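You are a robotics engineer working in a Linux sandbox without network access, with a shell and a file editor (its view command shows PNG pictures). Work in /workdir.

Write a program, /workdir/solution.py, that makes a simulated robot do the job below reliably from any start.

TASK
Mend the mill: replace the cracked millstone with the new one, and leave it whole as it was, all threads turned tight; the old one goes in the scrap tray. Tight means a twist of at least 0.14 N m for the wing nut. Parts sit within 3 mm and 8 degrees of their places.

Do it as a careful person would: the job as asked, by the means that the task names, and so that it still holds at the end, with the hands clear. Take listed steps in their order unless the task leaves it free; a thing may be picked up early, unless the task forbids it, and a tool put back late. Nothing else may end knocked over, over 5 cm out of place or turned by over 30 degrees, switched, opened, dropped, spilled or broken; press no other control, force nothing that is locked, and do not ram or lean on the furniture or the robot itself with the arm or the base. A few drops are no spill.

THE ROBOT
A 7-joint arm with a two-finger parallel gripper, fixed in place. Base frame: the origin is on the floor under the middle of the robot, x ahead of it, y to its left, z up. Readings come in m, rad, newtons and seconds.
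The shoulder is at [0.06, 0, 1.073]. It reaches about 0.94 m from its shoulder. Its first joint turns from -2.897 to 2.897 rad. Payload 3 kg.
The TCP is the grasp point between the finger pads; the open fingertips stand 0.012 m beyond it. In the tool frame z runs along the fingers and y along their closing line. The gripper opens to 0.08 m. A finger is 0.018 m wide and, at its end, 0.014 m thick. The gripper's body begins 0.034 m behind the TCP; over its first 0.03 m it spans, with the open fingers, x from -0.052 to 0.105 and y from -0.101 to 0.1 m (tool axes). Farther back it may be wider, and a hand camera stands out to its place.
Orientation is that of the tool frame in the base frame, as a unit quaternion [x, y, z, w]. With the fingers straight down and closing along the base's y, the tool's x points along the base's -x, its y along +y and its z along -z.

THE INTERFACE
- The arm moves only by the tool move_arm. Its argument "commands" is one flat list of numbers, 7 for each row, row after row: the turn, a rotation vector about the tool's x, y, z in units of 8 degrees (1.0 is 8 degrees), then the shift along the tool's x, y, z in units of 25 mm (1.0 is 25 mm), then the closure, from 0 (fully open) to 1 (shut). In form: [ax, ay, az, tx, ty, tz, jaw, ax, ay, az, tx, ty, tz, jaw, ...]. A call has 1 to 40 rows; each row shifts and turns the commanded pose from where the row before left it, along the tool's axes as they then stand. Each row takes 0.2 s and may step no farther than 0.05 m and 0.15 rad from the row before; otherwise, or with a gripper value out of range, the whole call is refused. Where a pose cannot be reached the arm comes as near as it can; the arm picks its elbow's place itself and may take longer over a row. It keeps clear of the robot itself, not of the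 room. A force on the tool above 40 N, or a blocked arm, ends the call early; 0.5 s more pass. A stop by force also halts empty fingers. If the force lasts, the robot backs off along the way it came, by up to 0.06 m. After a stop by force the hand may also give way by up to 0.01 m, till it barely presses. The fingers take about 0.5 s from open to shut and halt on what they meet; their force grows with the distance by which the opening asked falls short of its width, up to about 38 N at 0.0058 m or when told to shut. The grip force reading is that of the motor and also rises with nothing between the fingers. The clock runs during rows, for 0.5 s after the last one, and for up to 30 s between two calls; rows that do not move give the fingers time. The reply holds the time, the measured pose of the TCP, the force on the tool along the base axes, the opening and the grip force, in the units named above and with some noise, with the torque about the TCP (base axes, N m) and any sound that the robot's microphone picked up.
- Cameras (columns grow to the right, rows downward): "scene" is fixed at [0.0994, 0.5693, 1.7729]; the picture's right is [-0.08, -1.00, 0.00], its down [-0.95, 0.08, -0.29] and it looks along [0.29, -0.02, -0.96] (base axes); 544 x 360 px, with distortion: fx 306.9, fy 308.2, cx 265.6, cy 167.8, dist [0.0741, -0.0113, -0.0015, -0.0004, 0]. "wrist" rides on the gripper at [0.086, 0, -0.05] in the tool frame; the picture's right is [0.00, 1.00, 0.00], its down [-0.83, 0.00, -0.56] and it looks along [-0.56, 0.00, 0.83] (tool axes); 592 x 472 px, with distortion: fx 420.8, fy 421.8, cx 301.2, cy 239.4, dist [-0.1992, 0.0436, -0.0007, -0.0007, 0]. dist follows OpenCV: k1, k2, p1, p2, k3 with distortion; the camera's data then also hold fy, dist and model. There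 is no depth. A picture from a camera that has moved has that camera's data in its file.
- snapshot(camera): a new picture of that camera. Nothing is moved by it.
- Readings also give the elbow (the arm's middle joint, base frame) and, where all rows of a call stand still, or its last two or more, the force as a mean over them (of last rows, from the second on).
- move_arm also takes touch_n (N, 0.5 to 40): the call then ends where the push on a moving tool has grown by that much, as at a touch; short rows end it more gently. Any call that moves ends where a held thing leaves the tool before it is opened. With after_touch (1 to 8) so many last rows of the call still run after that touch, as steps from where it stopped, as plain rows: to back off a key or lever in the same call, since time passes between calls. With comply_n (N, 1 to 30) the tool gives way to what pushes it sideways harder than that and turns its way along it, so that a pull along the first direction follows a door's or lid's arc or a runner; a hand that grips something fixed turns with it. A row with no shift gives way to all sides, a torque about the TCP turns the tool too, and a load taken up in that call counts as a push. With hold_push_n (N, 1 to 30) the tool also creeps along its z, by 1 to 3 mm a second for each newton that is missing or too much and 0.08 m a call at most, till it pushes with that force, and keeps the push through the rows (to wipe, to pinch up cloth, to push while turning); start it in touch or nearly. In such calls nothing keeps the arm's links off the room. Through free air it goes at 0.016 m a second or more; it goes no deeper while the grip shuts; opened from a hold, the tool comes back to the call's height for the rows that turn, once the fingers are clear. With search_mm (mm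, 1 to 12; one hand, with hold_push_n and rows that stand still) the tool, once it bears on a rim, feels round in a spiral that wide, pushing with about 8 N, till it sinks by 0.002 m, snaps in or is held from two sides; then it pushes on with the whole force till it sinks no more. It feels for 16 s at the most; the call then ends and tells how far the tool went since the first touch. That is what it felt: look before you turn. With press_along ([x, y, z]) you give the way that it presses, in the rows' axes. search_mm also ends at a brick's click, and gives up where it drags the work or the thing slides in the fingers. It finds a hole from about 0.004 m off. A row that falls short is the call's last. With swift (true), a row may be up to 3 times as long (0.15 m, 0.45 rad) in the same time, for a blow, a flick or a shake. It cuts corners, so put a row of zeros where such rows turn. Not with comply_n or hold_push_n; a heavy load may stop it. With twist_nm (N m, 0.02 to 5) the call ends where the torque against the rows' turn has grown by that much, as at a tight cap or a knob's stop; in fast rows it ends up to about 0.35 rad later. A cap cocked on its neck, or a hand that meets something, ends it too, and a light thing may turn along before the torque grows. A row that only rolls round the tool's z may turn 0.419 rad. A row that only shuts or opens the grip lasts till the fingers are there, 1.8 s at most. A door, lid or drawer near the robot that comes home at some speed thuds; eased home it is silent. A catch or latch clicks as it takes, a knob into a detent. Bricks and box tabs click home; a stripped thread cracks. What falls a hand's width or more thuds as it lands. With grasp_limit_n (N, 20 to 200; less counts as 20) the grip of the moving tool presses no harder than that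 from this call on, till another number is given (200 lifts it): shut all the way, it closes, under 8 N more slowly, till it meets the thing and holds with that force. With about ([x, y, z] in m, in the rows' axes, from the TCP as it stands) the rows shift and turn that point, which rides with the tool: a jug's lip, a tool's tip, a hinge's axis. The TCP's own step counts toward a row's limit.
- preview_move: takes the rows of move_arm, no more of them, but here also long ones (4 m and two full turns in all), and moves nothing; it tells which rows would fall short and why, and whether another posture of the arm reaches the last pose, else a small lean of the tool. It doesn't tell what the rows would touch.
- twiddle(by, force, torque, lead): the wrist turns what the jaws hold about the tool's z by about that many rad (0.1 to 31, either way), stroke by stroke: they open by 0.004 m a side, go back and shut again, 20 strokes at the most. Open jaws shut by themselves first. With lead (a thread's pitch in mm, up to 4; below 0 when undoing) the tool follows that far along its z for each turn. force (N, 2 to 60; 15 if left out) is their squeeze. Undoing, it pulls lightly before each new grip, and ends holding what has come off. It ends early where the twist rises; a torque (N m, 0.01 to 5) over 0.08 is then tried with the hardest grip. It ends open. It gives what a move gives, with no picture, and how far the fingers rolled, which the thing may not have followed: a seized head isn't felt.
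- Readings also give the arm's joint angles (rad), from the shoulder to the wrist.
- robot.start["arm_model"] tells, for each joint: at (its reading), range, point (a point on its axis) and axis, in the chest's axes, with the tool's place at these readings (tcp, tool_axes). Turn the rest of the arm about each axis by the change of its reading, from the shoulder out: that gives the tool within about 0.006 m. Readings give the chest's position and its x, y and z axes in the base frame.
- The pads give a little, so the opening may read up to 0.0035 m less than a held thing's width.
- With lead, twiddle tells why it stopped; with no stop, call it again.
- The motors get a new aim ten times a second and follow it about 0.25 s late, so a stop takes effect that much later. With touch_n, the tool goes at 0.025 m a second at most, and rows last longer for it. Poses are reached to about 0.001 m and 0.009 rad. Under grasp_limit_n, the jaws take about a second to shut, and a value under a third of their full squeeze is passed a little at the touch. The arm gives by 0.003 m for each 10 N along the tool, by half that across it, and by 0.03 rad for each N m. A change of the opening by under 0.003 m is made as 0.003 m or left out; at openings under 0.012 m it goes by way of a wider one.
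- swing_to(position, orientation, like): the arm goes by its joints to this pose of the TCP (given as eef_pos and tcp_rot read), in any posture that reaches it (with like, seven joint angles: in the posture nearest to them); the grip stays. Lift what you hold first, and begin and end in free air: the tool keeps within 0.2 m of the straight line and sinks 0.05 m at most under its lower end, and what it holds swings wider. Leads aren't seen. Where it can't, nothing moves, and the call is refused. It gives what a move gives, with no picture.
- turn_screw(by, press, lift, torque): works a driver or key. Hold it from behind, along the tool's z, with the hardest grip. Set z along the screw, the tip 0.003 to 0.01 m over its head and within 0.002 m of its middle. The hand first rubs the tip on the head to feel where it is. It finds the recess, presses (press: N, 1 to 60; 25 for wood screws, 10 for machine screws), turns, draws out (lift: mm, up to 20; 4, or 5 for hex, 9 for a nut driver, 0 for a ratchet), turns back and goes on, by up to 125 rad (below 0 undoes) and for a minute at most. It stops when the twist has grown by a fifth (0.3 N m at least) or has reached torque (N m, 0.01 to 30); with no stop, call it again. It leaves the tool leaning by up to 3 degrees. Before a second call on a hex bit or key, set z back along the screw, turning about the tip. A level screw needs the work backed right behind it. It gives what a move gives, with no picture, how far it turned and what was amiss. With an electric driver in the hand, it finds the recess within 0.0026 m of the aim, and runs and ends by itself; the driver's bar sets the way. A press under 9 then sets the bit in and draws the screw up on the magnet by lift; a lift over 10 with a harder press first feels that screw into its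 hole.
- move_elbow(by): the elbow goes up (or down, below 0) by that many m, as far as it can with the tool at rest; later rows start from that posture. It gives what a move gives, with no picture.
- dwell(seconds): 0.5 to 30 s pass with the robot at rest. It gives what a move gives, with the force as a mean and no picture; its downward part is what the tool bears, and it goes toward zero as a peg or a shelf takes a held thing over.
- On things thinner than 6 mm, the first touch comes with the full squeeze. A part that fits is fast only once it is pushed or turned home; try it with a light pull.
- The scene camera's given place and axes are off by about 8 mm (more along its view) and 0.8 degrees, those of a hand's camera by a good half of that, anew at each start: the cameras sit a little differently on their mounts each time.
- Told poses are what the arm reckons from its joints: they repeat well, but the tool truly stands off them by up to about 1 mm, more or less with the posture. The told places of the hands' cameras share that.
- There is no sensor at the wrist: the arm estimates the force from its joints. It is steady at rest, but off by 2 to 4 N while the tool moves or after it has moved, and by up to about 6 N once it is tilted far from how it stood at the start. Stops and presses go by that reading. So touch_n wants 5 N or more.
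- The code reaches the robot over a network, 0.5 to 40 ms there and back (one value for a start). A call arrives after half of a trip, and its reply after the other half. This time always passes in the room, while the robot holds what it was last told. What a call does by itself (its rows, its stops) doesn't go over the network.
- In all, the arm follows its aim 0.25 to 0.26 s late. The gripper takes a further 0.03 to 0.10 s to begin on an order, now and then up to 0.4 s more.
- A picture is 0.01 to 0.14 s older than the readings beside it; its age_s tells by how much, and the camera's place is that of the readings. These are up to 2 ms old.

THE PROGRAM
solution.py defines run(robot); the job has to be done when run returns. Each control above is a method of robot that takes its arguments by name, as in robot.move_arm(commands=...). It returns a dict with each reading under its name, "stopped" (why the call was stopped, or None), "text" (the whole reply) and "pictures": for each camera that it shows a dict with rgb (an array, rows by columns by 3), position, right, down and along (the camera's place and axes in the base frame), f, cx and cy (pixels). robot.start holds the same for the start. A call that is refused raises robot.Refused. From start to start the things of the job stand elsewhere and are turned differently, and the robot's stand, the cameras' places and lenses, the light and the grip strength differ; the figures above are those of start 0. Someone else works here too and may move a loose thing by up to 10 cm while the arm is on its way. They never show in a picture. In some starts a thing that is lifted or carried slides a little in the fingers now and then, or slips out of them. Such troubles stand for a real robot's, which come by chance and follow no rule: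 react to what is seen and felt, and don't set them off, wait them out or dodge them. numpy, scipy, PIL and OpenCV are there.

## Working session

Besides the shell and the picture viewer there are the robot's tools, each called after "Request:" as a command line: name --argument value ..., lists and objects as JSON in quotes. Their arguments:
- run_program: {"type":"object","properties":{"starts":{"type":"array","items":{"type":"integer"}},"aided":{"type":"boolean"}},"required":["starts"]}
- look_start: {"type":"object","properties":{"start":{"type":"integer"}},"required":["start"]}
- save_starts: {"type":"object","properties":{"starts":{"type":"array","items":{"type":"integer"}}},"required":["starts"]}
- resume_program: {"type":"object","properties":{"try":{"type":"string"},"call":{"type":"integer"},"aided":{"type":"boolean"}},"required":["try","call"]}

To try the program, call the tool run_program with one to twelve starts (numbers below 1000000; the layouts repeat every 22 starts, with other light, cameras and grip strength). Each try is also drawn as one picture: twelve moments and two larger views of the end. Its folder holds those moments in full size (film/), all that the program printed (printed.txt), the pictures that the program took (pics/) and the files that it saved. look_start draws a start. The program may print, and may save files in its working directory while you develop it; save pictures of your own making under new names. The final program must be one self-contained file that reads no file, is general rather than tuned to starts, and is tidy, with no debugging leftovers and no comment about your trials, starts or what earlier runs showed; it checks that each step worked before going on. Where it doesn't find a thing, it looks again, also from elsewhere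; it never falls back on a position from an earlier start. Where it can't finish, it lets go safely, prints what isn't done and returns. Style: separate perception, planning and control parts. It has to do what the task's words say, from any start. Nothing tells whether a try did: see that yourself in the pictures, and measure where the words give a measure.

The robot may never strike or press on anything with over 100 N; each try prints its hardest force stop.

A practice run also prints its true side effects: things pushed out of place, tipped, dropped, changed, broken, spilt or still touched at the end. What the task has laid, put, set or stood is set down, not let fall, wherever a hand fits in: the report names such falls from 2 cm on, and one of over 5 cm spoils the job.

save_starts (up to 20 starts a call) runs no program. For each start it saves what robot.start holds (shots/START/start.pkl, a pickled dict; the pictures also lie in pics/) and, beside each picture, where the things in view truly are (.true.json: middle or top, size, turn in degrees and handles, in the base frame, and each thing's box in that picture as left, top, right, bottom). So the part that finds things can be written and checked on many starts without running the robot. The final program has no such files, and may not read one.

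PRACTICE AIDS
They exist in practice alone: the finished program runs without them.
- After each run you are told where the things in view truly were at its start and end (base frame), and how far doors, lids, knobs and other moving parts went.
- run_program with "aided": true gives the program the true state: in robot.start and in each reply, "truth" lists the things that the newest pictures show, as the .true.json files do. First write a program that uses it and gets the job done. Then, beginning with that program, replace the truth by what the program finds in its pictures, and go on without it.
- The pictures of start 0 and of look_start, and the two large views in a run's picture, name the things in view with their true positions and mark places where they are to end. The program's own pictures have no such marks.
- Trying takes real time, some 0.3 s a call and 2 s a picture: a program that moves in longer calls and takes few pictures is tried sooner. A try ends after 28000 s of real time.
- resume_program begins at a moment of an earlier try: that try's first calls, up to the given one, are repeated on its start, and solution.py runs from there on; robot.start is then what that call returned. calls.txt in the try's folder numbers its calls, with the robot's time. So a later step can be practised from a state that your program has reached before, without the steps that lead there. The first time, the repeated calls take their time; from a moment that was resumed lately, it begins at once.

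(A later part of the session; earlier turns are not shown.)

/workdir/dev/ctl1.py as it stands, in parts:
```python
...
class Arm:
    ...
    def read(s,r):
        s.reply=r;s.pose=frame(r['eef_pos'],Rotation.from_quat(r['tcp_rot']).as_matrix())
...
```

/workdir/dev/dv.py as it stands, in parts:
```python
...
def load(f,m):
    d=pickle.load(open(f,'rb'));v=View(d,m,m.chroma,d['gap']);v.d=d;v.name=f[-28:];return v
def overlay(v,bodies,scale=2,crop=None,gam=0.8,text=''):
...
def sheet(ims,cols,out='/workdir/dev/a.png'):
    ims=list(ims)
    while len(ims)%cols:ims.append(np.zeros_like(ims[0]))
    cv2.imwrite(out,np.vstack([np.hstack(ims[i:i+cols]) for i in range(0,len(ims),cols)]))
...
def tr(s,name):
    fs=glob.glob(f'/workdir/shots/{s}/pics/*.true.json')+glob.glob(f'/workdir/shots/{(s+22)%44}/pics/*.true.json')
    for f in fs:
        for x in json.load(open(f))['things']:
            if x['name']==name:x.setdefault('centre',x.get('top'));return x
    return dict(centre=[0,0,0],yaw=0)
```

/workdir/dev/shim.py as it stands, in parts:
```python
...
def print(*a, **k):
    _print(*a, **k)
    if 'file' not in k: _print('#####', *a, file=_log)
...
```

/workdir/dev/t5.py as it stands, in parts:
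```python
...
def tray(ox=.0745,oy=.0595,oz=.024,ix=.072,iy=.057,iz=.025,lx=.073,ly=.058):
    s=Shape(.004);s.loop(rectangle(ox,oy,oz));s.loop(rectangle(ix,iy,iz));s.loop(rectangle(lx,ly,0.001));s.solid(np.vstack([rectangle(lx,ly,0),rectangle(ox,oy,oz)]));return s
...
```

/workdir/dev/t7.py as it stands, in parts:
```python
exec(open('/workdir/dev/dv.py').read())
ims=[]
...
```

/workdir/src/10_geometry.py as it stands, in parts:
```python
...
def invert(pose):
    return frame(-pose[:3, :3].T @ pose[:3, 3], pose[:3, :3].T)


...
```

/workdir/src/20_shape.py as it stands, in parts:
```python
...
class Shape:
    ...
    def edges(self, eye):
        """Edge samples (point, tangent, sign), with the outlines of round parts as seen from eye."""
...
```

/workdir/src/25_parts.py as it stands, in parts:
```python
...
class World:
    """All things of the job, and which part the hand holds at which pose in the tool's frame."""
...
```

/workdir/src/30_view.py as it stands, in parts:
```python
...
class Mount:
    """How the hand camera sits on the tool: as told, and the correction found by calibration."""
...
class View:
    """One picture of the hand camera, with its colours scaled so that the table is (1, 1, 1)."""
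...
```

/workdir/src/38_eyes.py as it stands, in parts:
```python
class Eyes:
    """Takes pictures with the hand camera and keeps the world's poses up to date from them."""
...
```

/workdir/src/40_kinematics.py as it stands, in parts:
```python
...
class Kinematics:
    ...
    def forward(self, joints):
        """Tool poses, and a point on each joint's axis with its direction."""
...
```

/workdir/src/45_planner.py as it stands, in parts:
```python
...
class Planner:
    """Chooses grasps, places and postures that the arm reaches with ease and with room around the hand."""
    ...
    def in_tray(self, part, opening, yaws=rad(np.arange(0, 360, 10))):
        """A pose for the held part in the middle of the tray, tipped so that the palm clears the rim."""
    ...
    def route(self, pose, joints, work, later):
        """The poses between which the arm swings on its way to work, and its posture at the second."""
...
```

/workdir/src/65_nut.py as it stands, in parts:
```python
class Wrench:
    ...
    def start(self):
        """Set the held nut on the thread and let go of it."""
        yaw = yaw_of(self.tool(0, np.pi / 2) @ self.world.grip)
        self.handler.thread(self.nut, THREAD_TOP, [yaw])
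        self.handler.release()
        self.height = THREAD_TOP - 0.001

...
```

```bash
cd /workdir && cat src/60_handler.py src/65_nut.py src/70_job.py dev/shim.py dev/build.sh dev/dv.py
```

```text
class Handler:
    """Finds, takes, carries and sets down the parts, and checks each of these as it goes."""

    TOUCH = 10      # N

    def __init__(self, robot):
        self.world = World()
        self.arm = Arm(robot)
        self.eyes = Eyes(robot, self.world)
        self.planner = Planner(robot.start, self.world)
        self.grasp = None

    def look(self):
        return self.eyes.look(self.arm.gap)

    def check_hold(self):
        part = self.world.held
        if part and self.arm.gap < self.grasp.width - 0.005:
            self.release()
            part.seen = False
            raise Setback(f'the {part.name} slipped out of the fingers')

    def check_arrival(self, pose):
        self.check_hold()
        if self.arm.stopped or length(pose[:3, 3] - self.arm.pose[:3, 3]) > 0.008:
            raise Setback(f'the hand did not get where it should: {self.arm.stopped}')

    def move(self, *poses, **options):
        """Move through free air."""
        self.arm.move(*poses, **options)
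        self.check_arrival(poses[-1])

    def feel(self, *poses, stride=0.004):
        """Move slowly, and stop at a touch; tells whether the way was free."""
        free = self.arm.move(*poses, stride=stride, roll=0.06, touch_n=self.TOUCH)
        self.check_hold()
        return free

    def travel(self, work, later=()):
        """Go over all things to the pose above work, in a posture that also serves the later poses."""
        first, last, posture = self.planner.route(self.arm.pose, self.arm.joints, work, later)
        if first[2, 3] > self.arm.pose[2, 3] + 0.005:
            self.move(above(self.arm.pose), first)
        self.arm.swing(last, posture)
        self.check_arrival(last)
        if last[2, 3] > work[2, 3] + 0.005:
            self.move(above(work))

    def confirm(self, thing, view=None):
        """See that a thing is where it should be, and refine its pose."""
        if not self.eyes.follow(view or self.look(), thing):
            thing.seen = False
            raise Setback(f'the {thing.name} is not where it was')

    def find(self, thing):
        """Search for a thing that has gone missing, from one place after another."""
        if thing.seen:
            return
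        for lookout in self.planner.lookouts(thing.position):
            self.travel(lookout)
            if self.eyes.search(self.look(), thing):
                return
        raise Setback(f'the {thing.name} is nowhere to be seen')

    def reach(self, part, grasp):
        """Bring the open fingers around a part."""
        self.grasp = grasp
        self.travel(part.pose @ grasp.tool)
        self.arm.grip(grasp.opening)
        self.confirm(part)
        self.move(above(part.pose @ grasp.tool))
        self.feel(part.pose @ grasp.tool)
        self.confirm(part)
        self.feel(part.pose @ grasp.tool)
        if length((part.pose @ grasp.tool - self.arm.pose)[:3, 3]) > 0.002:
            raise Setback(f'something keeps the fingers off the {part.name}')

    def close(self, part):
        """Shut the fingers on a part, which they centre between them."""
        self.arm.grip(0)
        if abs(self.arm.gap - self.grasp.width) > 0.005:
            self.arm.grip(self.grasp.opening)
            part.seen = False
            raise Setback(f'the fingers missed the {part.name}')
        self.world.held, self.world.grip = part, invert(self.arm.pose) @ part.pose
        self.world.grip[1, 3] = 0

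    def holding(self, pose):
        """The tool's pose that brings the held part to this one."""
        return pose @ invert(self.world.grip)

    def release(self, opening=None):
        part, self.world.held = self.world.held, None
        part.pose = self.arm.pose @ self.world.grip
        self.arm.grip(opening or self.grasp.opening)

    def draw_off(self, part):
        """Level the held part and lift it clear of the spindle."""
        for _ in range(6):
            pose = self.arm.pose @ self.world.grip
            height, yaw = pose[2, 3] - self.world.mill.position[2], yaw_of(pose)
            heights = [height, SPINDLE_TIP + 0.008]
            if self.feel(*[self.holding(self.world.on_spindle(each, yaw)) for each in heights]):
                return
        raise Setback(f'the {part.name} sticks on the spindle')

    def take(self, part, seat_yaw=None):
        """Get a part into the hand and free of the mill, wherever it is."""
        if self.world.held is not part:
            self.find(part)
            self.reach(part, self.planner.grasp(part, seat_yaw))
            self.close(part)
        if self.is_threaded(part):
            self.draw_off(part)

    def is_threaded(self, part):
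        """Whether the held part is on the spindle."""
        offset = (self.arm.pose @ self.world.grip)[:3, 3] - self.world.mill.position
        return length(offset[:2]) < 0.008 and offset[2] < SPINDLE_TIP + 0.004

    def lower(self, part, place, opening=None):
        """Set the held part down at a place below the hand, let go, and see that it rests there."""
        self.move(above(self.holding(place)))
        for _ in range(3):
            self.feel(self.holding(shifted(place, -0.002 * UP)))
            if self.arm.pose[2, 3] < self.holding(place)[2, 3] + 0.004:
                break
        else:
            raise Setback(f'the {part.name} meets something above its place')
        self.release(opening)
        self.move(above(self.arm.pose))
        part.pose = upright([*part.position[:2], self.world.floor(part.position, part)], yaw_of(part.pose))
        self.confirm(part)

    def park(self, part):
        """Set the held part down on a free place of the table."""
        place = self.planner.parking(part, self.arm.pose)
        self.travel(self.holding(place))
        view = self.look()
        self.eyes.measure_grip(view)
        middle = carry(place, [part.spot[0], 0, 0])
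        if not self.eyes.is_bare(view, middle):
            self.planner.ground.block(middle)
            raise Setback('something lies on the place that was free')
        self.lower(part, place)

    def thread(self, part, height, yaws):
        """Lower the held part down the spindle to a height; where it rides on its key, try the next yaw."""
        world = self.world
        self.find(world.mill)
        works = [self.holding(world.on_spindle(height, yaw)) for yaw in yaws]
        self.travel(works[0], works[1:])
        view = self.look()
        seen = self.eyes.measure_grip(view)
        self.confirm(world.mill, view)
        yaws = itertools.cycle(yaws)
        yaw = next(yaws)
        for _ in range(9):
            slip = pose_error(world.grip, invert(self.grasp.tool))
            if not seen or length(slip[:3]) > 0.008 or abs(slip[4]) > rad(10):
                break
            now = world.height(part)
            if now < height + 0.002:
                return
            start = max(now + 0.002, height + 0.009)
            if now < height + 0.008:
                self.feel(self.holding(world.on_spindle(start, yaw)))
                yaw = next(yaws)
            for _ in range(2):
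                self.feel(self.holding(world.on_spindle(min(start, SPINDLE_TIP + 0.005), yaw)))
            self.feel(self.holding(world.on_spindle(height - 0.001, yaw)))
            seen = self.eyes.measure_grip(self.look())
        self.take(part)
        self.park(part)
        raise Setback(f'the {part.name} did not go down the spindle')


class Wrench:
    """Turns the wing nut on the spindle by half-turn strokes of the wrist."""

    def __init__(self, handler):
        self.handler, self.arm, self.world = handler, handler.arm, handler.world
        self.nut = handler.world.nut
        self.height = None

    def angle(self, yaw):
        """A yaw of the hand, counted from the middle of the wrist's range."""
        return wrap(yaw - bearing(self.world.mill.position) - rad(228))

    def tool(self, height, angle):
        return self.world.on_spindle(height, angle - self.angle(0)) @ self.nut.grasps[0].tool

    def reach(self):
        nut = self.nut
        self.handler.reach(nut, min(nut.grasps, key=lambda grasp: abs(self.angle(yaw_of(nut.pose @ grasp.tool)))))
        self.height = self.world.height(nut)

    def stroke(self, end, roll, **options):
        """Grip the nut and turn it along its thread till the hand is at the angle end; tells if it got there."""
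        start = self.angle(yaw_of(self.arm.pose))
        self.handler.move(self.tool(self.height, start))
        self.arm.grip(0)
        if abs(self.arm.gap - self.handler.grasp.width) > 0.005:
            self.arm.grip(self.handler.grasp.opening)
            raise Setback('the fingers missed the wing nut')
        angles = np.linspace(start, end, 3)
        heights = (self.height + (angles - start) * PITCH / (2 * np.pi)).clip(self.nut.seat)
        went_on = self.arm.move(*map(self.tool, heights, angles), roll=roll, **options)
        reached = self.angle(yaw_of(self.arm.pose))
        self.height = max(self.height + (reached - start) * PITCH / (2 * np.pi), self.nut.seat)
        self.nut.pose = self.world.on_spindle(self.height, yaw_of(self.arm.pose @ invert(self.handler.grasp.tool)))
        return went_on

    def wind_back(self, end):
        """Open the fingers and turn the empty hand back to the angle end."""
        self.arm.grip(self.handler.grasp.opening)
        angles = np.linspace(self.angle(yaw_of(self.arm.pose)), end, 3)
        self.handler.move(*[self.tool(self.height, angle) for angle in angles], roll=0.4)

    def is_loose(self):
        """Whether the gripped nut follows a light pull."""
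        start = self.arm.pose
        self.arm.move(shifted(start, 0.004 * UP), stride=0.002)
        rise = self.arm.pose[2, 3] - start[2, 3]
        self.arm.move(shifted(self.arm.pose, -0.004 * UP), stride=0.002)
        return rise > 0.0025

    def undo(self):
        """Unscrew the nut; it ends in the hand."""
        self.reach()
        for _ in range(24):
            if not self.stroke(np.pi / 2, 0.3):
                self.arm.grip(self.handler.grasp.opening)
                raise Setback(f'the wing nut does not turn: {self.arm.stopped}')
            if self.height > THREAD_TOP - 0.002 and self.is_loose():
                self.handler.close(self.nut)
                return
            self.wind_back(-np.pi / 2)
        raise Setback('the wing nut does not come off')

    def start(self):
        """Set the held nut on the thread and let go of it."""
        yaw = yaw_of(self.tool(0, np.pi / 2) @ self.world.grip)
        self.handler.thread(self.nut, THREAD_TOP, [yaw])
        self.handler.release()
        self.height = THREAD_TOP - 0.001

    def tighten(self):
        """Screw the nut down till it resists; the fingers are around it and end open."""
        for _ in range(24):
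            slow = self.height < self.nut.seat + 0.002
            if not self.stroke(-np.pi / 2, 0.1 if slow else 0.3, twist_nm=0.5):
                self.arm.grip(self.handler.grasp.opening)
                return
            self.wind_back(np.pi / 2)
        raise Setback('the wing nut turns on without getting tight')


# ---------------------------------------------------------------- the job

class Job:
    """The steps of the repair; each can start over from whatever state a setback has left."""

    ATTEMPTS = 6

    def __init__(self, robot):
        self.handler = Handler(robot)
        self.wrench = Wrench(self.handler)
        self.world, self.eyes, self.planner = self.handler.world, self.handler.eyes, self.handler.planner

    def steps(self):
        world = self.world
        return [('find the mill, the new stone and the tray', self.survey),
                ('take off the wing nut', lambda: self.take_off(world.nut)),
                ('take off the crank', lambda: self.take_off(world.crank)),
                ('take off the runner', lambda: self.take_off(world.runner)),
                ('put the cracked stone in the scrap tray', self.scrap),
                ('fit the new stone', lambda: self.fit(world.new, world.mill, [0, -20, 20])),
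                ('fit the runner', lambda: self.fit(world.runner, world.mill, [0])),
                ('fit the crank', lambda: self.fit(world.crank, world.runner, [0, -3, 3, -6, 6])),
                ('screw the wing nut tight', self.screw_on),
                ('draw the hand back', self.draw_back)]

    def view_from(self, pose):
        self.handler.travel(pose)
        return self.handler.look()

    def survey(self):
        world, whole, views = self.world, self.world.whole_mill(), []
        for thing in world.standing():
            thing.seen = False
        for pose in self.planner.sweep(self.eyes.scene_bearing()):
            views.append(self.view_from(pose))
            if len(views) >= 3 and self.eyes.pick_out(views, whole):
                break
        else:
            raise Setback('the mill is nowhere to be seen')
        self.eyes.calibrate([self.view_from(pose) for pose in self.planner.round_the_mill(whole.position)], whole)
        self.planner.ground = Ground(views, world.bodies())
        fitting, world.leaflet.pose = self.planner.ground.notch(world.leaflet.shape.corners()[:, 0].max())
        world.leaflet.seen = fitting > 0.6
        for thing in (world.tray, world.new):
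            if not self.eyes.pick_out(views, thing):
                thing.pose = shifted(world.mill.pose, -0.15 * heading(bearing(world.mill.position)))
                self.handler.find(thing)

    def take_off(self, part):
        world = self.world
        if world.held is not part:
            self.handler.find(part)
            if part not in world.mounted():
                return
            if part is world.nut:
                self.wrench.undo()
        self.handler.take(part)
        self.handler.park(part)

    def scrap(self):
        world, handler, opening = self.world, self.handler, 0.068
        handler.take(world.old)
        handler.find(world.tray)
        handler.travel(handler.holding(self.planner.in_tray(world.old, opening)))
        view = handler.look()
        self.eyes.measure_grip(view)
        handler.confirm(world.tray, view)
        yaw = yaw_of(world.old.pose)
        handler.lower(world.old, self.planner.in_tray(world.old, opening, [yaw]), opening)

    def fit(self, part, mate, offsets):
        """Seat a part in line with the one whose key it takes, trying these offsets (degrees) in turn."""
        world, handler = self.world, self.handler
        handler.take(part, yaw_of(mate.pose) if part is world.runner else None)
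        yaw = self.planner.seating(part, yaw_of(mate.pose), rad(max(offsets)))
        handler.thread(part, part.seat, yaw + rad(offsets))
        handler.release()
        handler.move(above(handler.arm.pose))
        handler.confirm(part)
        if world.height(part) > part.seat + 0.0045:
            raise Setback(f'the {part.name} is not on its seat')

    def screw_on(self):
        world, handler, nut = self.world, self.handler, self.world.nut
        if world.held is not nut:
            handler.find(nut)
        if nut in world.mounted():
            self.wrench.reach()
        else:
            handler.take(nut)
            self.wrench.start()
        self.wrench.tighten()
        handler.move(above(handler.arm.pose))
        handler.confirm(nut)
        if world.height(nut) > nut.seat + 0.002:
            raise Setback('the wing nut is not down on the crank')

    def draw_back(self):
        self.handler.travel(self.planner.sweep(bearing(self.world.mill.position))[0])

    def attempt(self, name, step):
        """Carry out a step, starting over after each setback; tells whether it worked."""
        for _ in range(self.ATTEMPTS):
            try:
                step()
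                return True
            except Setback as setback:
                print(f'{name}: {setback}')
        return False

    def let_go(self):
        """Leave whatever is in the hand on the table, and draw the hand back."""
        part = self.world.held
        if part:
            self.attempt(f'set down the {part.name}', lambda: self.world.held and self.handler.park(part))
        self.attempt('draw the hand back', self.draw_back)


def run(robot):
    job = Job(robot)
    steps = job.steps()
    for number, (name, step) in enumerate(steps):
        if not job.attempt(name, step):
            job.let_go()
            print('Not done:', '; '.join(name for name, _ in steps[number:]))
            return
    print('The mill is mended.')


# ================= dev shim
import pickle, time, builtins, traceback
_log = open('log.txt', 'w')
def L(*a):
    print(*a, file=_log); _log.flush()
def mm(v): return '[' + ' '.join('%.1f' % x for x in np.ravel(v) * 1000) + ']'
def dg(v): return '[' + ' '.join('%.1f' % x for x in np.degrees(np.ravel(v))) + ']'
_print = builtins.print
def print(*a, **k):
    _print(*a, **k)
    if 'file' not in k: _print('#####', *a, file=_log)
class Spy:
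    def __init__(s, robot):
        s.r = robot; s.start = robot.start; s.Refused = robot.Refused; s.n = 0; s.calls = 0; s.truth = None; s.t = 0; s.job = None
    def __getattr__(s, name):
        f = getattr(s.r, name)
        def call(**k):
            r = f(**k); s.calls += 1
            if name == 'snapshot':
                d = dict(r['pictures'][k['camera']]); s.truth = d['truth'] = r.get('truth'); d['gap'] = s.job.handler.arm.gap
                d['corr'] = s.job.eyes.mount.correction; d['told'] = s.job.eyes.mount.told; d['chroma'] = s.job.eyes.table_chroma
                w = s.job.world; d['world'] = {t.name: (t.pose, t.seen) for t in (w.mill, w.tray, w.leaflet, *w.parts)}; d['held'] = w.held and w.held.name; d['grip'] = w.grip
                d['rgb'] = cv2.imencode('.png', d['rgb'])[1]
                pickle.dump(d, open('%03d.pkl' % s.n, 'wb')); L('c%d pic %03d' % (s.calls, s.n)); s.n += 1
            else:
                s.t = r['time_s']; o = {a: b for a, b in k.items() if a not in ('commands', 'position', 'orientation', 'like')}
                L('c%d t%.1f %s%s%s p%s g%.1f F%s Mz%.2f %s %s %s' % (s.calls, s.t, name[:5], len(k.get('commands', [])) // 7 or '', o or '', mm(r['eef_pos']), r['finger_gap'] * 1e3,
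                  np.round(r['wrist_force']).astype(int).tolist(), r['moment'][2], np.round(r['joint angles'], 2).tolist() if name == 'swing_to' else 'q3 %.2f q7 %.2f' % (r['joint angles'][2], r['joint angles'][6]), r['stopped'] or '', r.get('heard') or ''))
            return r
        return call
_NAMES = {'mill': 'seed mill foot', 'new stone': 'new millstone', 'cracked stone': 'cracked millstone', 'runner': 'runner stone', 'crank': 'mill crank', 'wing nut': 'wing nut', 'scrap tray': 'scrap tray'}
_MID = {'mill': [0, 0, .075], 'new stone': [0, 0, .01], 'cracked stone': [0, 0, .01], 'runner': [0, 0, .014], 'crank': [.0415, 0, .024], 'wing nut': [0, 0, .0122], 'scrap tray': [0, 0, .004]}
_run = run
def run(robot):
    spy = Spy(robot)
    acc = Eyes.accept
    def accept(self, thing, seen):
        ok = acc(self, thing, seen); tr = ''
        for x in (spy.truth or []):
            if x['name'] == _NAMES.get(thing.name):
                c = x.get('centre', x.get('top')); tr = 'ERR %s yaw %s truetilt %s' % (mm(carry(seen.pose, _MID[thing.name]) - c), dg(wrap(yaw_of(seen.pose) - rad(x['yaw']), thing.symmetry)), x.get('tilt'))
        g = ''
        if thing is self.world.held:
            e = pose_error(invert(spy.job.handler.arm.pose) @ seen.pose, invert(spy.job.handler.grasp.tool)); g = 'slip %s %s' % (mm(e[:3]), dg(e[3:]))
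        L('      SEE %s q%.2f %s yaw%s tilt%s %s %s %s' % (thing.name, seen.quality, mm(seen.pose[:3, 3]), dg(yaw_of(seen.pose)), dg(tilt_of(seen.pose)), tr, g, '' if ok else 'REJECTED'))
        return ok
    Eyes.accept = accept
    att = Job.attempt
    def attempt(self, name, step):
        L('=====', name); return att(self, name, step)
    Job.attempt = attempt
    ini = Job.__init__
    def init(self, r):
        spy.job = self; ini(self, r)
    Job.__init__ = init
    try:
        _run(spy)
    except Exception:
        L(traceback.format_exc()); raise
cd /workdir; cat src/*.py > solution.py; [ "$1" = final ] || cat dev/shim.py >> solution.py; python -m pyflakes solution.py 2>/dev/null; python -c "import ast;ast.parse(open('solution.py').read())"; wc -l solution.py
import pickle,glob,sys,time,os
_src=''.join(open(f).read() for f in sorted(glob.glob('/workdir/src/*.py')))
exec(compile(_src,'src','exec'))
np.set_printoptions(precision=4,suppress=True,linewidth=170)
def truth(d,name):
    t=d['truth']
    if isinstance(t,dict):t=t['things']
    for x in t:
        if x['name']==name and 'centre' in x:return x
def mount_of(s):
    st=pickle.load(open(f'/workdir/shots/{s}/start.pkl','rb'));p=st['pictures']['wrist']
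    tool=frame(st['eef_pos'],Rotation.from_quat(st['tcp_rot']).as_matrix())
    m=Mount(invert(tool)@camera_pose(p));m.chroma=commonest_chroma(p['rgb']);return m
def load(f,m):
    d=pickle.load(open(f,'rb'));v=View(d,m,m.chroma,d['gap']);v.d=d;v.name=f[-28:];return v
def overlay(v,bodies,scale=2,crop=None,gam=0.8,text=''):
    im=(255*(v.d['rgb'][:,:,::-1]/255.)**gam).astype(np.uint8)
    P=[]
    for i,(sh,T) in enumerate(bodies):
        m=v.edges(sh,T,bodies[i+1:]);P.append(v.project(carry(T,m[:,:3])))
    x0=y0=0;sx=scale
    if crop:
        A=np.vstack(P) if sum(map(len,P)) else np.array([[0,0],[592,472.]]);c=(A.max(0)+A.min(0))/2;h=max((A.max(0)-A.min(0)).max()/2+12,20);sx=crop/2/h;x0,y0=c-h
        im=cv2.warpAffine(im,np.array([[sx,0,-sx*x0],[0,sx,-sx*y0]]),(crop,crop),flags=cv2.INTER_CUBIC)
    else:im=cv2.warpAffine(im,np.array([[sx,0,0],[0,sx,0.]]),(int(592*sx),int(472*sx)),flags=cv2.INTER_CUBIC)
    for k,p in enumerate(P):
        for x,y in p:cv2.circle(im,(int((x-x0)*sx*8),int((y-y0)*sx*8)),10,[(255,0,255),(0,255,0),(255,0,0),(0,0,255)][k%4],-1,cv2.LINE_AA,3)
    cv2.putText(im,getattr(v,'name','')+' '+text,(3,14),0,0.45,(0,255,255),1)
    return im
def sheet(ims,cols,out='/workdir/dev/a.png'):
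    ims=list(ims)
    while len(ims)%cols:ims.append(np.zeros_like(ims[0]))
    cv2.imwrite(out,np.vstack([np.hstack(ims[i:i+cols]) for i in range(0,len(ims),cols)]))
def fitdims(make,dims,obs,free=None,spread=[.01]*3+[.1]*3,reaches=(6,5,4,3,3,2,2,2),sig=0.003,mounts=()):
    """obs: list of [views, pose, others(, spread)]; joint GN on dims + poses"""
    dims=dict(dims);free=free or list(dims);nd=len(free);d0=np.array([dims[k] for k in free]);g=[o[1] for o in obs]
    for reach in reaches:
        sh=make(**dims);N=nd+6*len(obs)+6*len(mounts);H=np.zeros((N,N));b=np.zeros(N)
        H[:nd,:nd]=np.eye(nd)/sig**2;b[:nd]=(d0-[dims[k] for k in free])/sig**2
        for j,mm in enumerate(mounts):
            ms=nd+6*len(obs)+6*j+np.arange(6);pr=1/np.square([.005]*3+[.01]*3);H[ms,ms]+=pr;b[ms]-=pr*pose_error(mm.correction,np.eye(4))
        alts=[make(**{**dims,k:dims[k]+2e-6}) for k in free]
        for i,o in enumerate(obs):
            sl=np.r_[np.arange(nd),nd+6*i+np.arange(6)];pr=1/np.square(o[3] if len(o)>3 else spread)
            H[sl[nd:],sl[nd:]]+=pr;b[sl[nd:]]-=pr*pose_error(o[1],g[i])
            for v in o[0]:
                T=o[1];pts,off,slo,st=match_edges(v,sh,T,reach,o[2]);eye=carry(invert(T),v.eye)
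                if len(pts)==0:continue
                loc=carry(invert(T),pts);J=[]
                from scipy.spatial import cKDTree
                for al in alts:
                    E=al.edges(eye)[:,:3];dd,ix=cKDTree(E).query(loc);dv=(E[ix]-loc)/2e-6;dv[dd>2e-5]=0
                    J.append((dv@T[:3,:3].T*slo).sum(1))
                J=J+[slo,np.cross(pts-T[:3,3],slo)];s2=sl
                if v.mount in mounts:
                    ax=v.told[:3,:3];J+=[-slo@ax,-np.cross(pts-v.eye,slo)@ax];s2=np.r_[sl,nd+6*len(obs)+6*list(mounts).index(v.mount)+np.arange(6)]
                J=np.column_stack(J);W=J.T*edge_weights(off,st,reach)*2/reach**2
                H[np.ix_(s2,s2)]+=W@J;b[s2]+=W@off
        x=np.linalg.solve(H,b)
        for k,dx in zip(free,x):dims[k]+=dx
        for i,o in enumerate(obs):o[1]=nudged(o[1],x[nd+6*i:nd+6*i+6])
        for j,mm in enumerate(mounts):mm.correction=nudged(mm.correction,x[nd+6*len(obs)+6*j:][:6])
    sd=np.sqrt(np.diag(np.linalg.inv(H)))
    print(' '.join(f'{k}={dims[k]:.5f}({sd[i]*1e3:.2f})' for i,k in enumerate(free)))
    return dims
import json
def tr(s,name):
    fs=glob.glob(f'/workdir/shots/{s}/pics/*.true.json')+glob.glob(f'/workdir/shots/{(s+22)%44}/pics/*.true.json')
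    for f in fs:
        for x in json.load(open(f))['things']:
            if x['name']==name:x.setdefault('centre',x.get('top'));return x
    return dict(centre=[0,0,0],yaw=0)
```

```bash
cd /workdir && ls runs/020_start9 | head -80; ls runs/020_start9/film; grep -n "#####\|=====" runs/020_start9/log.txt runs/020_start0/log.txt; cat start0/pics/000_scene.true.json 2>/dev/null | head -5; ls shots/0/pics
```

```text
000.pkl
001.pkl
002.pkl
003.pkl
004.pkl
005.pkl
006.pkl
007.pkl
008.pkl
009.pkl
010.pkl
011.pkl
012.pkl
013.pkl
014.pkl
015.pkl
016.pkl
017.pkl
018.pkl
019.pkl
020.pkl
021.pkl
022.pkl
023.pkl
024.pkl
025.pkl
026.pkl
027.pkl
028.pkl
029.pkl
030.pkl
031.pkl
032.pkl
033.pkl
034.pkl
035.pkl
036.pkl
calls.txt
film
film.png
log.txt
pics
printed.txt
solution.py
00_0s.png
01_18s.png
02_49s.png
03_68s.png
04_93s.png
05_110s.png
06_141s.png
07_170s.png
08_214s.png
09_253s.png
10_315s.png
11_366s.png
runs/020_start9/log.txt:1:===== find the mill, the new stone and the tray
runs/020_start9/log.txt:21:===== take off the wing nut
runs/020_start9/log.txt:121:===== take off the crank
runs/020_start9/log.txt:146:===== take off the runner
runs/020_start9/log.txt:171:===== put the cracked stone in the scrap tray
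runs/020_start9/log.txt:197:===== fit the new stone
runs/020_start9/log.txt:225:===== fit the runner
runs/020_start9/log.txt:253:===== fit the crank
runs/020_start9/log.txt:268:##### fit the crank: the crank slipped out of the fingers
runs/020_start9/log.txt:273:##### fit the crank: the hand cannot get at the crank
runs/020_start9/log.txt:274:##### fit the crank: the hand cannot get at the crank
runs/020_start9/log.txt:275:##### fit the crank: the hand cannot get at the crank
runs/020_start9/log.txt:276:##### fit the crank: the hand cannot get at the crank
runs/020_start9/log.txt:277:##### fit the crank: the hand cannot get at the crank
runs/020_start9/log.txt:278:===== draw the hand back
runs/020_start9/log.txt:280:##### Not done: fit the crank; screw the wing nut tight; draw the hand back
runs/020_start0/log.txt:1:===== find the mill, the new stone and the tray
runs/020_start0/log.txt:21:===== take off the wing nut
runs/020_start0/log.txt:114:===== take off the crank
runs/020_start0/log.txt:139:===== take off the runner
runs/020_start0/log.txt:164:===== put the cracked stone in the scrap tray
runs/020_start0/log.txt:179:##### put the cracked stone in the scrap tray: the robot refused a move: it found no way there; nothing moved
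runs/020_start0/log.txt:180:##### put the cracked stone in the scrap tray: the robot refused a move: it found no way there; nothing moved
runs/020_start0/log.txt:181:##### put the cracked stone in the scrap tray: the robot refused a move: it found no way there; nothing moved
runs/020_start0/log.txt:182:##### put the cracked stone in the scrap tray: the robot refused a move: it found no way there; nothing moved
runs/020_start0/log.txt:183:##### put the cracked stone in the scrap tray: the robot refused a move: it found no way there; nothing moved
runs/020_start0/log.txt:184:##### put the cracked stone in the scrap tray: the robot refused a move: it found no way there; nothing moved
runs/020_start0/log.txt:185:===== set down the cracked stone
runs/020_start0/log.txt:196:===== draw the hand back
runs/020_start0/log.txt:199:##### Not done: put the cracked stone in the scrap tray; fit the new stone; fit the runner; fit the crank; screw the wing nut tight; draw the hand back
000_scene.json
000_scene.png
000_scene.true.json
000_wrist.json
000_wrist.png
000_wrist.true.json
```

View /workdir/start0/pics/000_scene.png

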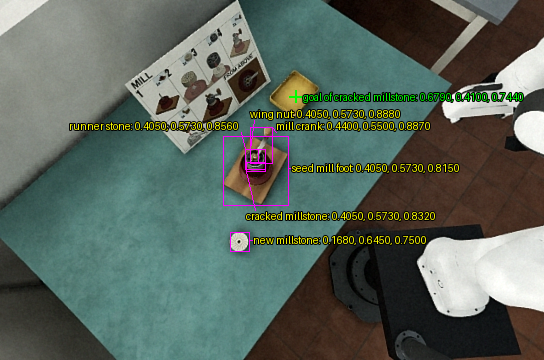

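```bash
cd /workdir && sed -n 121,146p runs/020_start9/log.txt; echo ...; sed -n 253,282p runs/020_start9/log.txt; cat runs/020_start9/printed.txt | tail -30; sed -n 164,199p runs/020_start0/log.txt
```

```text
===== take off the crank
c112 t174.3 move_7 p[568.5 -256.9 989.4] g52.1 F[-2, 1, 0] Mz0.00 q3 0.12 q7 -2.79  
c113 t179.8 swing p[605.9 -54.8 989.6] g52.1 F[-2, -1, 0] Mz-0.12 [-0.17, 0.1, 0.07, 2.17, -0.01, 0.88, 0.79]  
c114 t180.9 move_3 p[606.5 -54.3 930.1] g52.1 F[0, 0, 1] Mz0.02 q3 0.00 q7 0.78  
c115 t181.8 move_1 p[606.4 -54.2 929.9] g36.1 F[-1, 0, 1] Mz0.01 q3 0.00 q7 0.78  
c116 pic 012
      SEE crank q0.68 [574.6 -17.3 867.1] yaw[-50.0] tilt[12.8] ERR [-0.3 0.2 -1.6] yaw [0.0] truetilt 12  
c117 t183.1 move_2 p[606.5 -54.5 930.1] g36.1 F[-1, 1, 1] Mz0.04 q3 0.02 q7 0.65  
c118 t186.6 move_15{'touch_n': 10} p[607.3 -54.5 871.4] g36.1 F[-2, -1, 1] Mz-0.08 q3 0.02 q7 0.64  
c119 pic 013
      SEE crank q0.85 [574.6 -17.3 866.8] yaw[-49.7] tilt[12.2] ERR [-0.3 0.5 -1.4] yaw [0.3] truetilt 12  
c120 t187.9 move_1{'touch_n': 10} p[607.2 -54.5 871.7] g36.1 F[-4, -1, 1] Mz-0.05 q3 0.02 q7 0.64  
c121 t188.8 move_1 p[607.1 -54.5 871.6] g13.4 F[-4, -1, 1] Mz-0.05 q3 0.02 q7 0.64  
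c122 t191.7 move_12{'touch_n': 10} p[606.4 -54.5 912.5] g13.4 F[-4, 0, -1] Mz-0.12 q3 -0.02 q7 0.76  
c123 t193.4 move_4 p[605.9 -53.8 990.7] g13.4 F[-2, 0, 0] Mz-0.05 q3 -0.03 q7 0.77  
c124 t195.6 swing p[585.7 202.9 989.8] g13.4 F[0, 0, 1] Mz-0.09 [0.36, 0.14, 0.01, 2.11, 0.0, 0.89, 0.75]  
c125 t197.5 move_7 p[587.3 203.3 835.5] g13.4 F[0, 1, 1] Mz0.03 q3 0.01 q7 0.75  
c126 pic 014
      SEE crank q0.91 [543.6 220.8 820.3] yaw[-21.9] tilt[0.3] ERR [0.0 0.4 -1.5] yaw [0.1] truetilt 1 slip [0.1 0.0 0.5] [0.3 -0.1 0.2] 
c127 t198.4 move_1 p[585.9 204.0 835.0] g13.4 F[-1, 0, 0] Mz0.10 q3 0.01 q7 0.74  
c128 t203.1 move_21{'touch_n': 10} p[585.7 204.3 753.4] g13.4 F[-2, 0, 1] Mz0.04 q3 0.01 q7 0.75  
c129 t204.2 move_1 p[585.5 204.5 752.1] g36.4 F[-1, 0, 0] Mz-0.08 q3 0.02 q7 0.75  
c130 t206.2 move_4 p[585.5 204.4 832.6] g36.4 F[-1, -1, 1] Mz0.00 q3 0.02 q7 0.74  
c131 pic 015
      SEE crank q0.82 [541.4 221.8 739.6] yaw[-21.7] tilt[0.1] ERR [-0.0 -0.6 -0.4] yaw [0.3] truetilt 0  
===== take off the runner
...
===== fit the crank
c214 t339.8 move_4 p[573.0 -16.3 990.5] g79.7 F[1, 0, -2] Mz0.10 q3 -0.01 q7 -1.14  
c215 t343.1 swing p[584.8 205.0 990.3] g79.7 F[-1, 0, -1] Mz-0.03 [0.36, 0.14, 0.01, 2.12, 0.0, 0.89, 0.75]  
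c216 t345.0 move_7 p[586.2 203.4 833.5] g79.7 F[-1, 0, 1] Mz0.09 q3 0.01 q7 0.75  
c217 t345.9 move_1 p[585.8 203.2 833.4] g36.3 F[-2, 0, 1] Mz0.13 q3 0.01 q7 0.75  
c218 pic 034
      SEE crank q0.85 [541.4 221.9 739.3] yaw[-21.7] tilt[0.2] ERR [-0.0 -0.5 -0.7] yaw [0.3] truetilt 0  
c219 t346.9 move_1 p[585.6 204.8 834.6] g36.3 F[-1, 0, 2] Mz0.04 q3 0.01 q7 0.75  
c220 t351.6 move_21{'touch_n': 10} p[585.1 204.7 754.1] g36.3 F[-2, 0, 0] Mz-0.05 q3 0.00 q7 0.76  
c221 pic 035
      SEE crank q0.79 [541.5 222.1 738.8] yaw[-21.8] tilt[0.2] ERR [0.1 -0.3 -1.3] yaw [0.2] truetilt 0  
c222 t352.6 move_1{'touch_n': 10} p[584.9 204.5 752.8] g36.3 F[-2, 0, 0] Mz-0.01 q3 0.00 q7 0.76  
c223 t353.5 move_1 p[585.2 204.6 754.1] g13.4 F[0, -1, 3] Mz-0.09 q3 0.01 q7 0.75  
c224 t354.9 move_11 p[585.1 204.7 836.1] g0.0 F[-2, -1, 1] Mz-0.06 q3 0.01 q7 0.75 stopped in row 5: the held thing left the tool; the commanded pose is now the measured one 
c225 t355.9 move_1 p[585.2 204.6 835.8] g36.0 F[-2, -1, 0] Mz-0.03 q3 0.01 q7 0.75  
##### fit the crank: the crank slipped out of the fingers
c226 t357.8 move_7 p[584.4 204.3 989.8] g36.0 F[-2, 0, -1] Mz-0.03 q3 0.01 q7 0.75  
c227 t361.6 swing p[541.1 221.9 1039.7] g36.0 F[0, -1, 0] Mz0.27 [0.38, -0.05, 0.13, 2.25, -0.43, 0.89, -1.57]  
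c228 pic 036
      SEE crank q0.82 [522.8 248.0 755.6] yaw[-32.9] tilt[87.3] ERR [-1.3 0.6 4.3] yaw [0.1] truetilt 91  
##### fit the crank: the hand cannot get at the crank
##### fit the crank: the hand cannot get at the crank
##### fit the crank: the hand cannot get at the crank
##### fit the crank: the hand cannot get at the crank
##### fit the crank: the hand cannot get at the crank
===== draw the hand back
c229 t366.0 swing p[479.7 -14.9 1200.2] g36.0 F[-1, 0, 2] Mz0.11 [-0.03, -0.4, -0.01, 2.14, -0.0, 1.47, 0.0]  
##### Not done: fit the crank; screw the wing nut tight; draw the hand back
fit the crank: the crank slipped out of the fingers
fit the crank: the hand cannot get at the crank
fit the crank: the hand cannot get at the crank
fit the crank: the hand cannot get at the crank
fit the crank: the hand cannot get at the crank
fit the crank: the hand cannot get at the crank
Not done: fit the crank; screw the wing nut tight; draw the hand back
===== put the cracked stone in the scrap tray
c145 t233.3 move_7 p[172.4 461.4 990.3] g79.5 F[-2, 0, 1] Mz0.11 q3 0.12 q7 -0.86  
c146 t236.0 swing p[403.9 572.1 990.2] g79.5 F[-1, 0, 2] Mz0.26 [1.21, 0.55, 0.02, 1.57, -0.8, 1.33, -1.03]  
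c147 t237.1 move_3 p[404.7 572.7 917.1] g79.5 F[-2, -1, 2] Mz0.45 q3 0.01 q7 -0.94  
c148 t237.8 move_1 p[404.5 572.4 916.7] g79.5 F[-2, 0, 2] Mz0.41 q3 0.01 q7 -0.94  
c149 pic 020
      SEE cracked stone q0.92 [404.1 572.1 822.2] yaw[-28.5] tilt[0.0] ERR [-0.9 -0.9 0.2] yaw [3.5] truetilt 0  
c150 t239.4 move_1 p[404.9 572.7 918.2] g79.5 F[-2, 1, 1] Mz0.15 q3 0.02 q7 -0.97  
c151 t244.1 move_21{'touch_n': 10} p[404.7 572.6 839.2] g79.5 F[-2, 0, 1] Mz0.27 q3 0.00 q7 -0.87  
c152 pic 021
      SEE cracked stone q1.00 [404.2 572.2 821.3] yaw[-32.5] tilt[0.0] ERR [-0.8 -0.8 -0.7] yaw [-0.5] truetilt 0  
c153 t245.1 move_2{'touch_n': 10} p[404.1 572.0 836.1] g79.5 F[-2, 1, 2] Mz0.35 q3 0.01 q7 -0.86  
c154 t246.6 move_1 p[404.4 572.0 836.2] g59.7 F[-3, 0, 2] Mz0.42 q3 0.01 q7 -0.86  
c155 t251.3 move_21{'touch_n': 10} p[404.8 572.4 912.6] g59.7 F[-1, 1, 0] Mz0.10 q3 0.03 q7 -0.94  
c156 t252.8 move_4 p[404.8 572.1 990.1] g59.7 F[0, 0, 0] Mz0.04 q3 0.04 q7 -1.03  
##### put the cracked stone in the scrap tray: the robot refused a move: it found no way there; nothing moved
##### put the cracked stone in the scrap tray: the robot refused a move: it found no way there; nothing moved
##### put the cracked stone in the scrap tray: the robot refused a move: it found no way there; nothing moved
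##### put the cracked stone in the scrap tray: the robot refused a move: it found no way there; nothing moved
##### put the cracked stone in the scrap tray: the robot refused a move: it found no way there; nothing moved
##### put the cracked stone in the scrap tray: the robot refused a move: it found no way there; nothing moved
===== set down the cracked stone
c157 t256.4 swing p[390.6 317.3 989.8] g59.7 F[-2, 1, 1] Mz0.33 [1.03, -0.01, -0.01, 2.36, -0.8, 1.2, -0.83]  
c158 t258.3 move_7 p[390.9 317.4 834.5] g59.7 F[0, 1, 1] Mz0.21 q3 -0.01 q7 -0.55  
c159 pic 022
      SEE cracked stone q1.00 [390.4 317.0 819.3] yaw[-47.2] tilt[0.4] ERR [-0.5 0.1 -0.7] yaw [-0.2] truetilt 0 slip [0.6 0.5 -0.6] [-0.0 0.2 0.0] 
c160 t259.1 move_1 p[388.6 319.1 834.7] g59.7 F[0, 1, 0] Mz0.25 q3 -0.01 q7 -0.53  
c161 t263.8 move_21{'touch_n': 10} p[389.6 318.6 754.8] g59.7 F[0, 1, 4] Mz0.25 q3 -0.06 q7 -0.42  
c162 t264.8 move_1 p[389.7 319.5 754.9] g79.5 F[0, 2, 4] Mz0.32 q3 -0.06 q7 -0.42  
c163 t266.1 move_4 p[389.4 318.4 833.8] g79.5 F[0, 0, 1] Mz0.11 q3 -0.03 q7 -0.55  
c164 pic 023
      SEE cracked stone q0.95 [388.8 318.3 739.8] yaw[-51.5] tilt[0.1] ERR [-1.2 -0.7 -0.2] yaw [-4.5] truetilt 0  
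===== draw the hand back
c165 t268.3 move_8 p[389.7 317.9 990.2] g79.5 F[0, 0, 0] Mz0.24 q3 0.02 q7 -0.82  
c166 t270.1 swing p[277.0 360.1 1200.5] g79.5 F[0, -1, 0] Mz0.03 [0.97, -0.4, 0.04, 2.14, 0.01, 1.47, -0.01]  
##### Not done: put the cracked stone in the scrap tray; fit the new stone; fit the runner; fit the crank; screw the wing nut tight; draw the hand back
```

View /workdir/runs/020_start9/film.png

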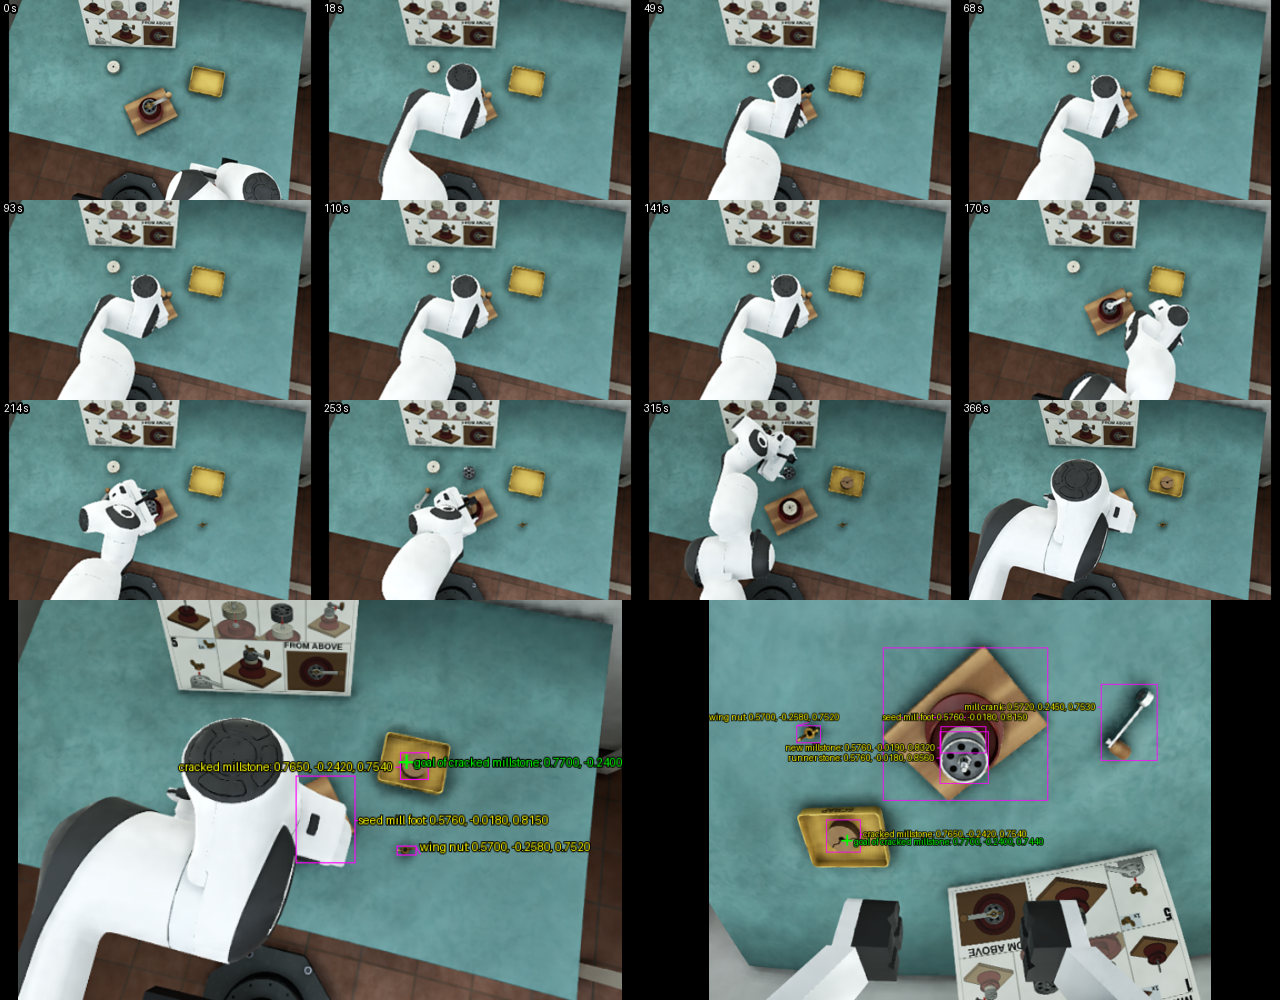

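```bash
cd /workdir && cat >> dev/dv.py <<'EOF'
def pic(f):
    """a picture logged by the shim, with its world"""
    d=pickle.load(open(f,'rb'));d['rgb']=cv2.imdecode(d['rgb'],1);m=Mount(d['told']);m.correction=d['corr']
    v=View(d,m,d['chroma'],d['gap']);v.d=d;v.name=f[-22:]
    w=World()
    for t in (w.mill,w.tray,w.leaflet,*w.parts):
        t.pose,t.seen=d['world'][t.name]
        if t.name==d['held']:w.held=t
    w.grip=d['grip'];v.world=w;return v
def eyes_of(v):
    e=Eyes.__new__(Eyes);e.world=v.world;e.mount=v.mount;e.table_chroma=v.d['chroma'];return e
def start_of(s):return pickle.load(open(f'/workdir/shots/{s}/start.pkl','rb'))
EOF
cat > dev/u1.py <<'EOF'
exec(open('/workdir/dev/dv.py').read())
v=pic('/workdir/runs/020_start0/021.pkl');w=v.world;P=Planner(start_of(0),w)
w.held=w.old;w.grip=invert(v.tool)@w.old.pose
j=np.array([1.21,0.55,0.04,1.57,-0.8,1.33,-1.03])
work=P.in_tray(w.old,0.068)@invert(w.grip)
f,l,p=P.route(P.arm.forward(j[None])[0][0],j,work,())
print(j,p)
T=P.arm.forward(np.linspace(j,p,9))[0];print(T[:,:3,3])
print(w.tray.pose, tr(0,'scrap tray'))
vs=[pic(f'/workdir/runs/020_start0/{i:03d}.pkl') for i in range(3)]
for x in vs:x.mount=v.mount
sheet([overlay(x,[(w.tray.shape,w.tray.pose)],crop=500) for x in vs if len(x.edges(w.tray.shape,w.tray.pose))>20],2)
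EOF
OMP_NUM_THREADS=1 python dev/u1.py
```

```text
[ 1.21  0.55  0.04  1.57 -0.8   1.33 -1.03] [ 0.5204  0.4695 -0.      1.7438  0.7922  0.6724  1.6939]
[[0.3911 0.58   0.9896]
 [0.4105 0.5607 0.969 ]
 [0.431  0.5458 0.9564]
 [0.4558 0.5333 0.9512]
 [0.4868 0.5201 0.9524]
 [0.5248 0.5029 0.9586]
 [0.5689 0.4782 0.9682]
 [0.6167 0.4431 0.9792]
 [0.6649 0.3959 0.99  ]]
[[-0.7162 -0.6973  0.0288  0.6644]
 [ 0.6976 -0.7165  0.002   0.3943]
 [ 0.0193  0.0216  0.9996  0.7352]
 [ 0.      0.      0.      1.    ]] {'name': 'scrap tray', 'top': [0.679, 0.41, 0.744], 'size': [0.144, 0.114], 'yaw': -45.0, 'centre': [0.679, 0.41, 0.744]}Traceback (most recent call last):
  File "/workdir/dev/u1.py", line 10, in <module>
    vs=[pic(f'/workdir/runs/020_start0/{i:03d}.pkl') for i in range(3)]
        ~~~^^^^^^^^^^^^^^^^^^^^^^^^^^^^^^^^^^^^^^^^^
  File "<string>", line 76, in pic
  File "src", line 457, in __init__
TypeError: unsupported operand type(s) for -: 'float' and 'NoneType'
```

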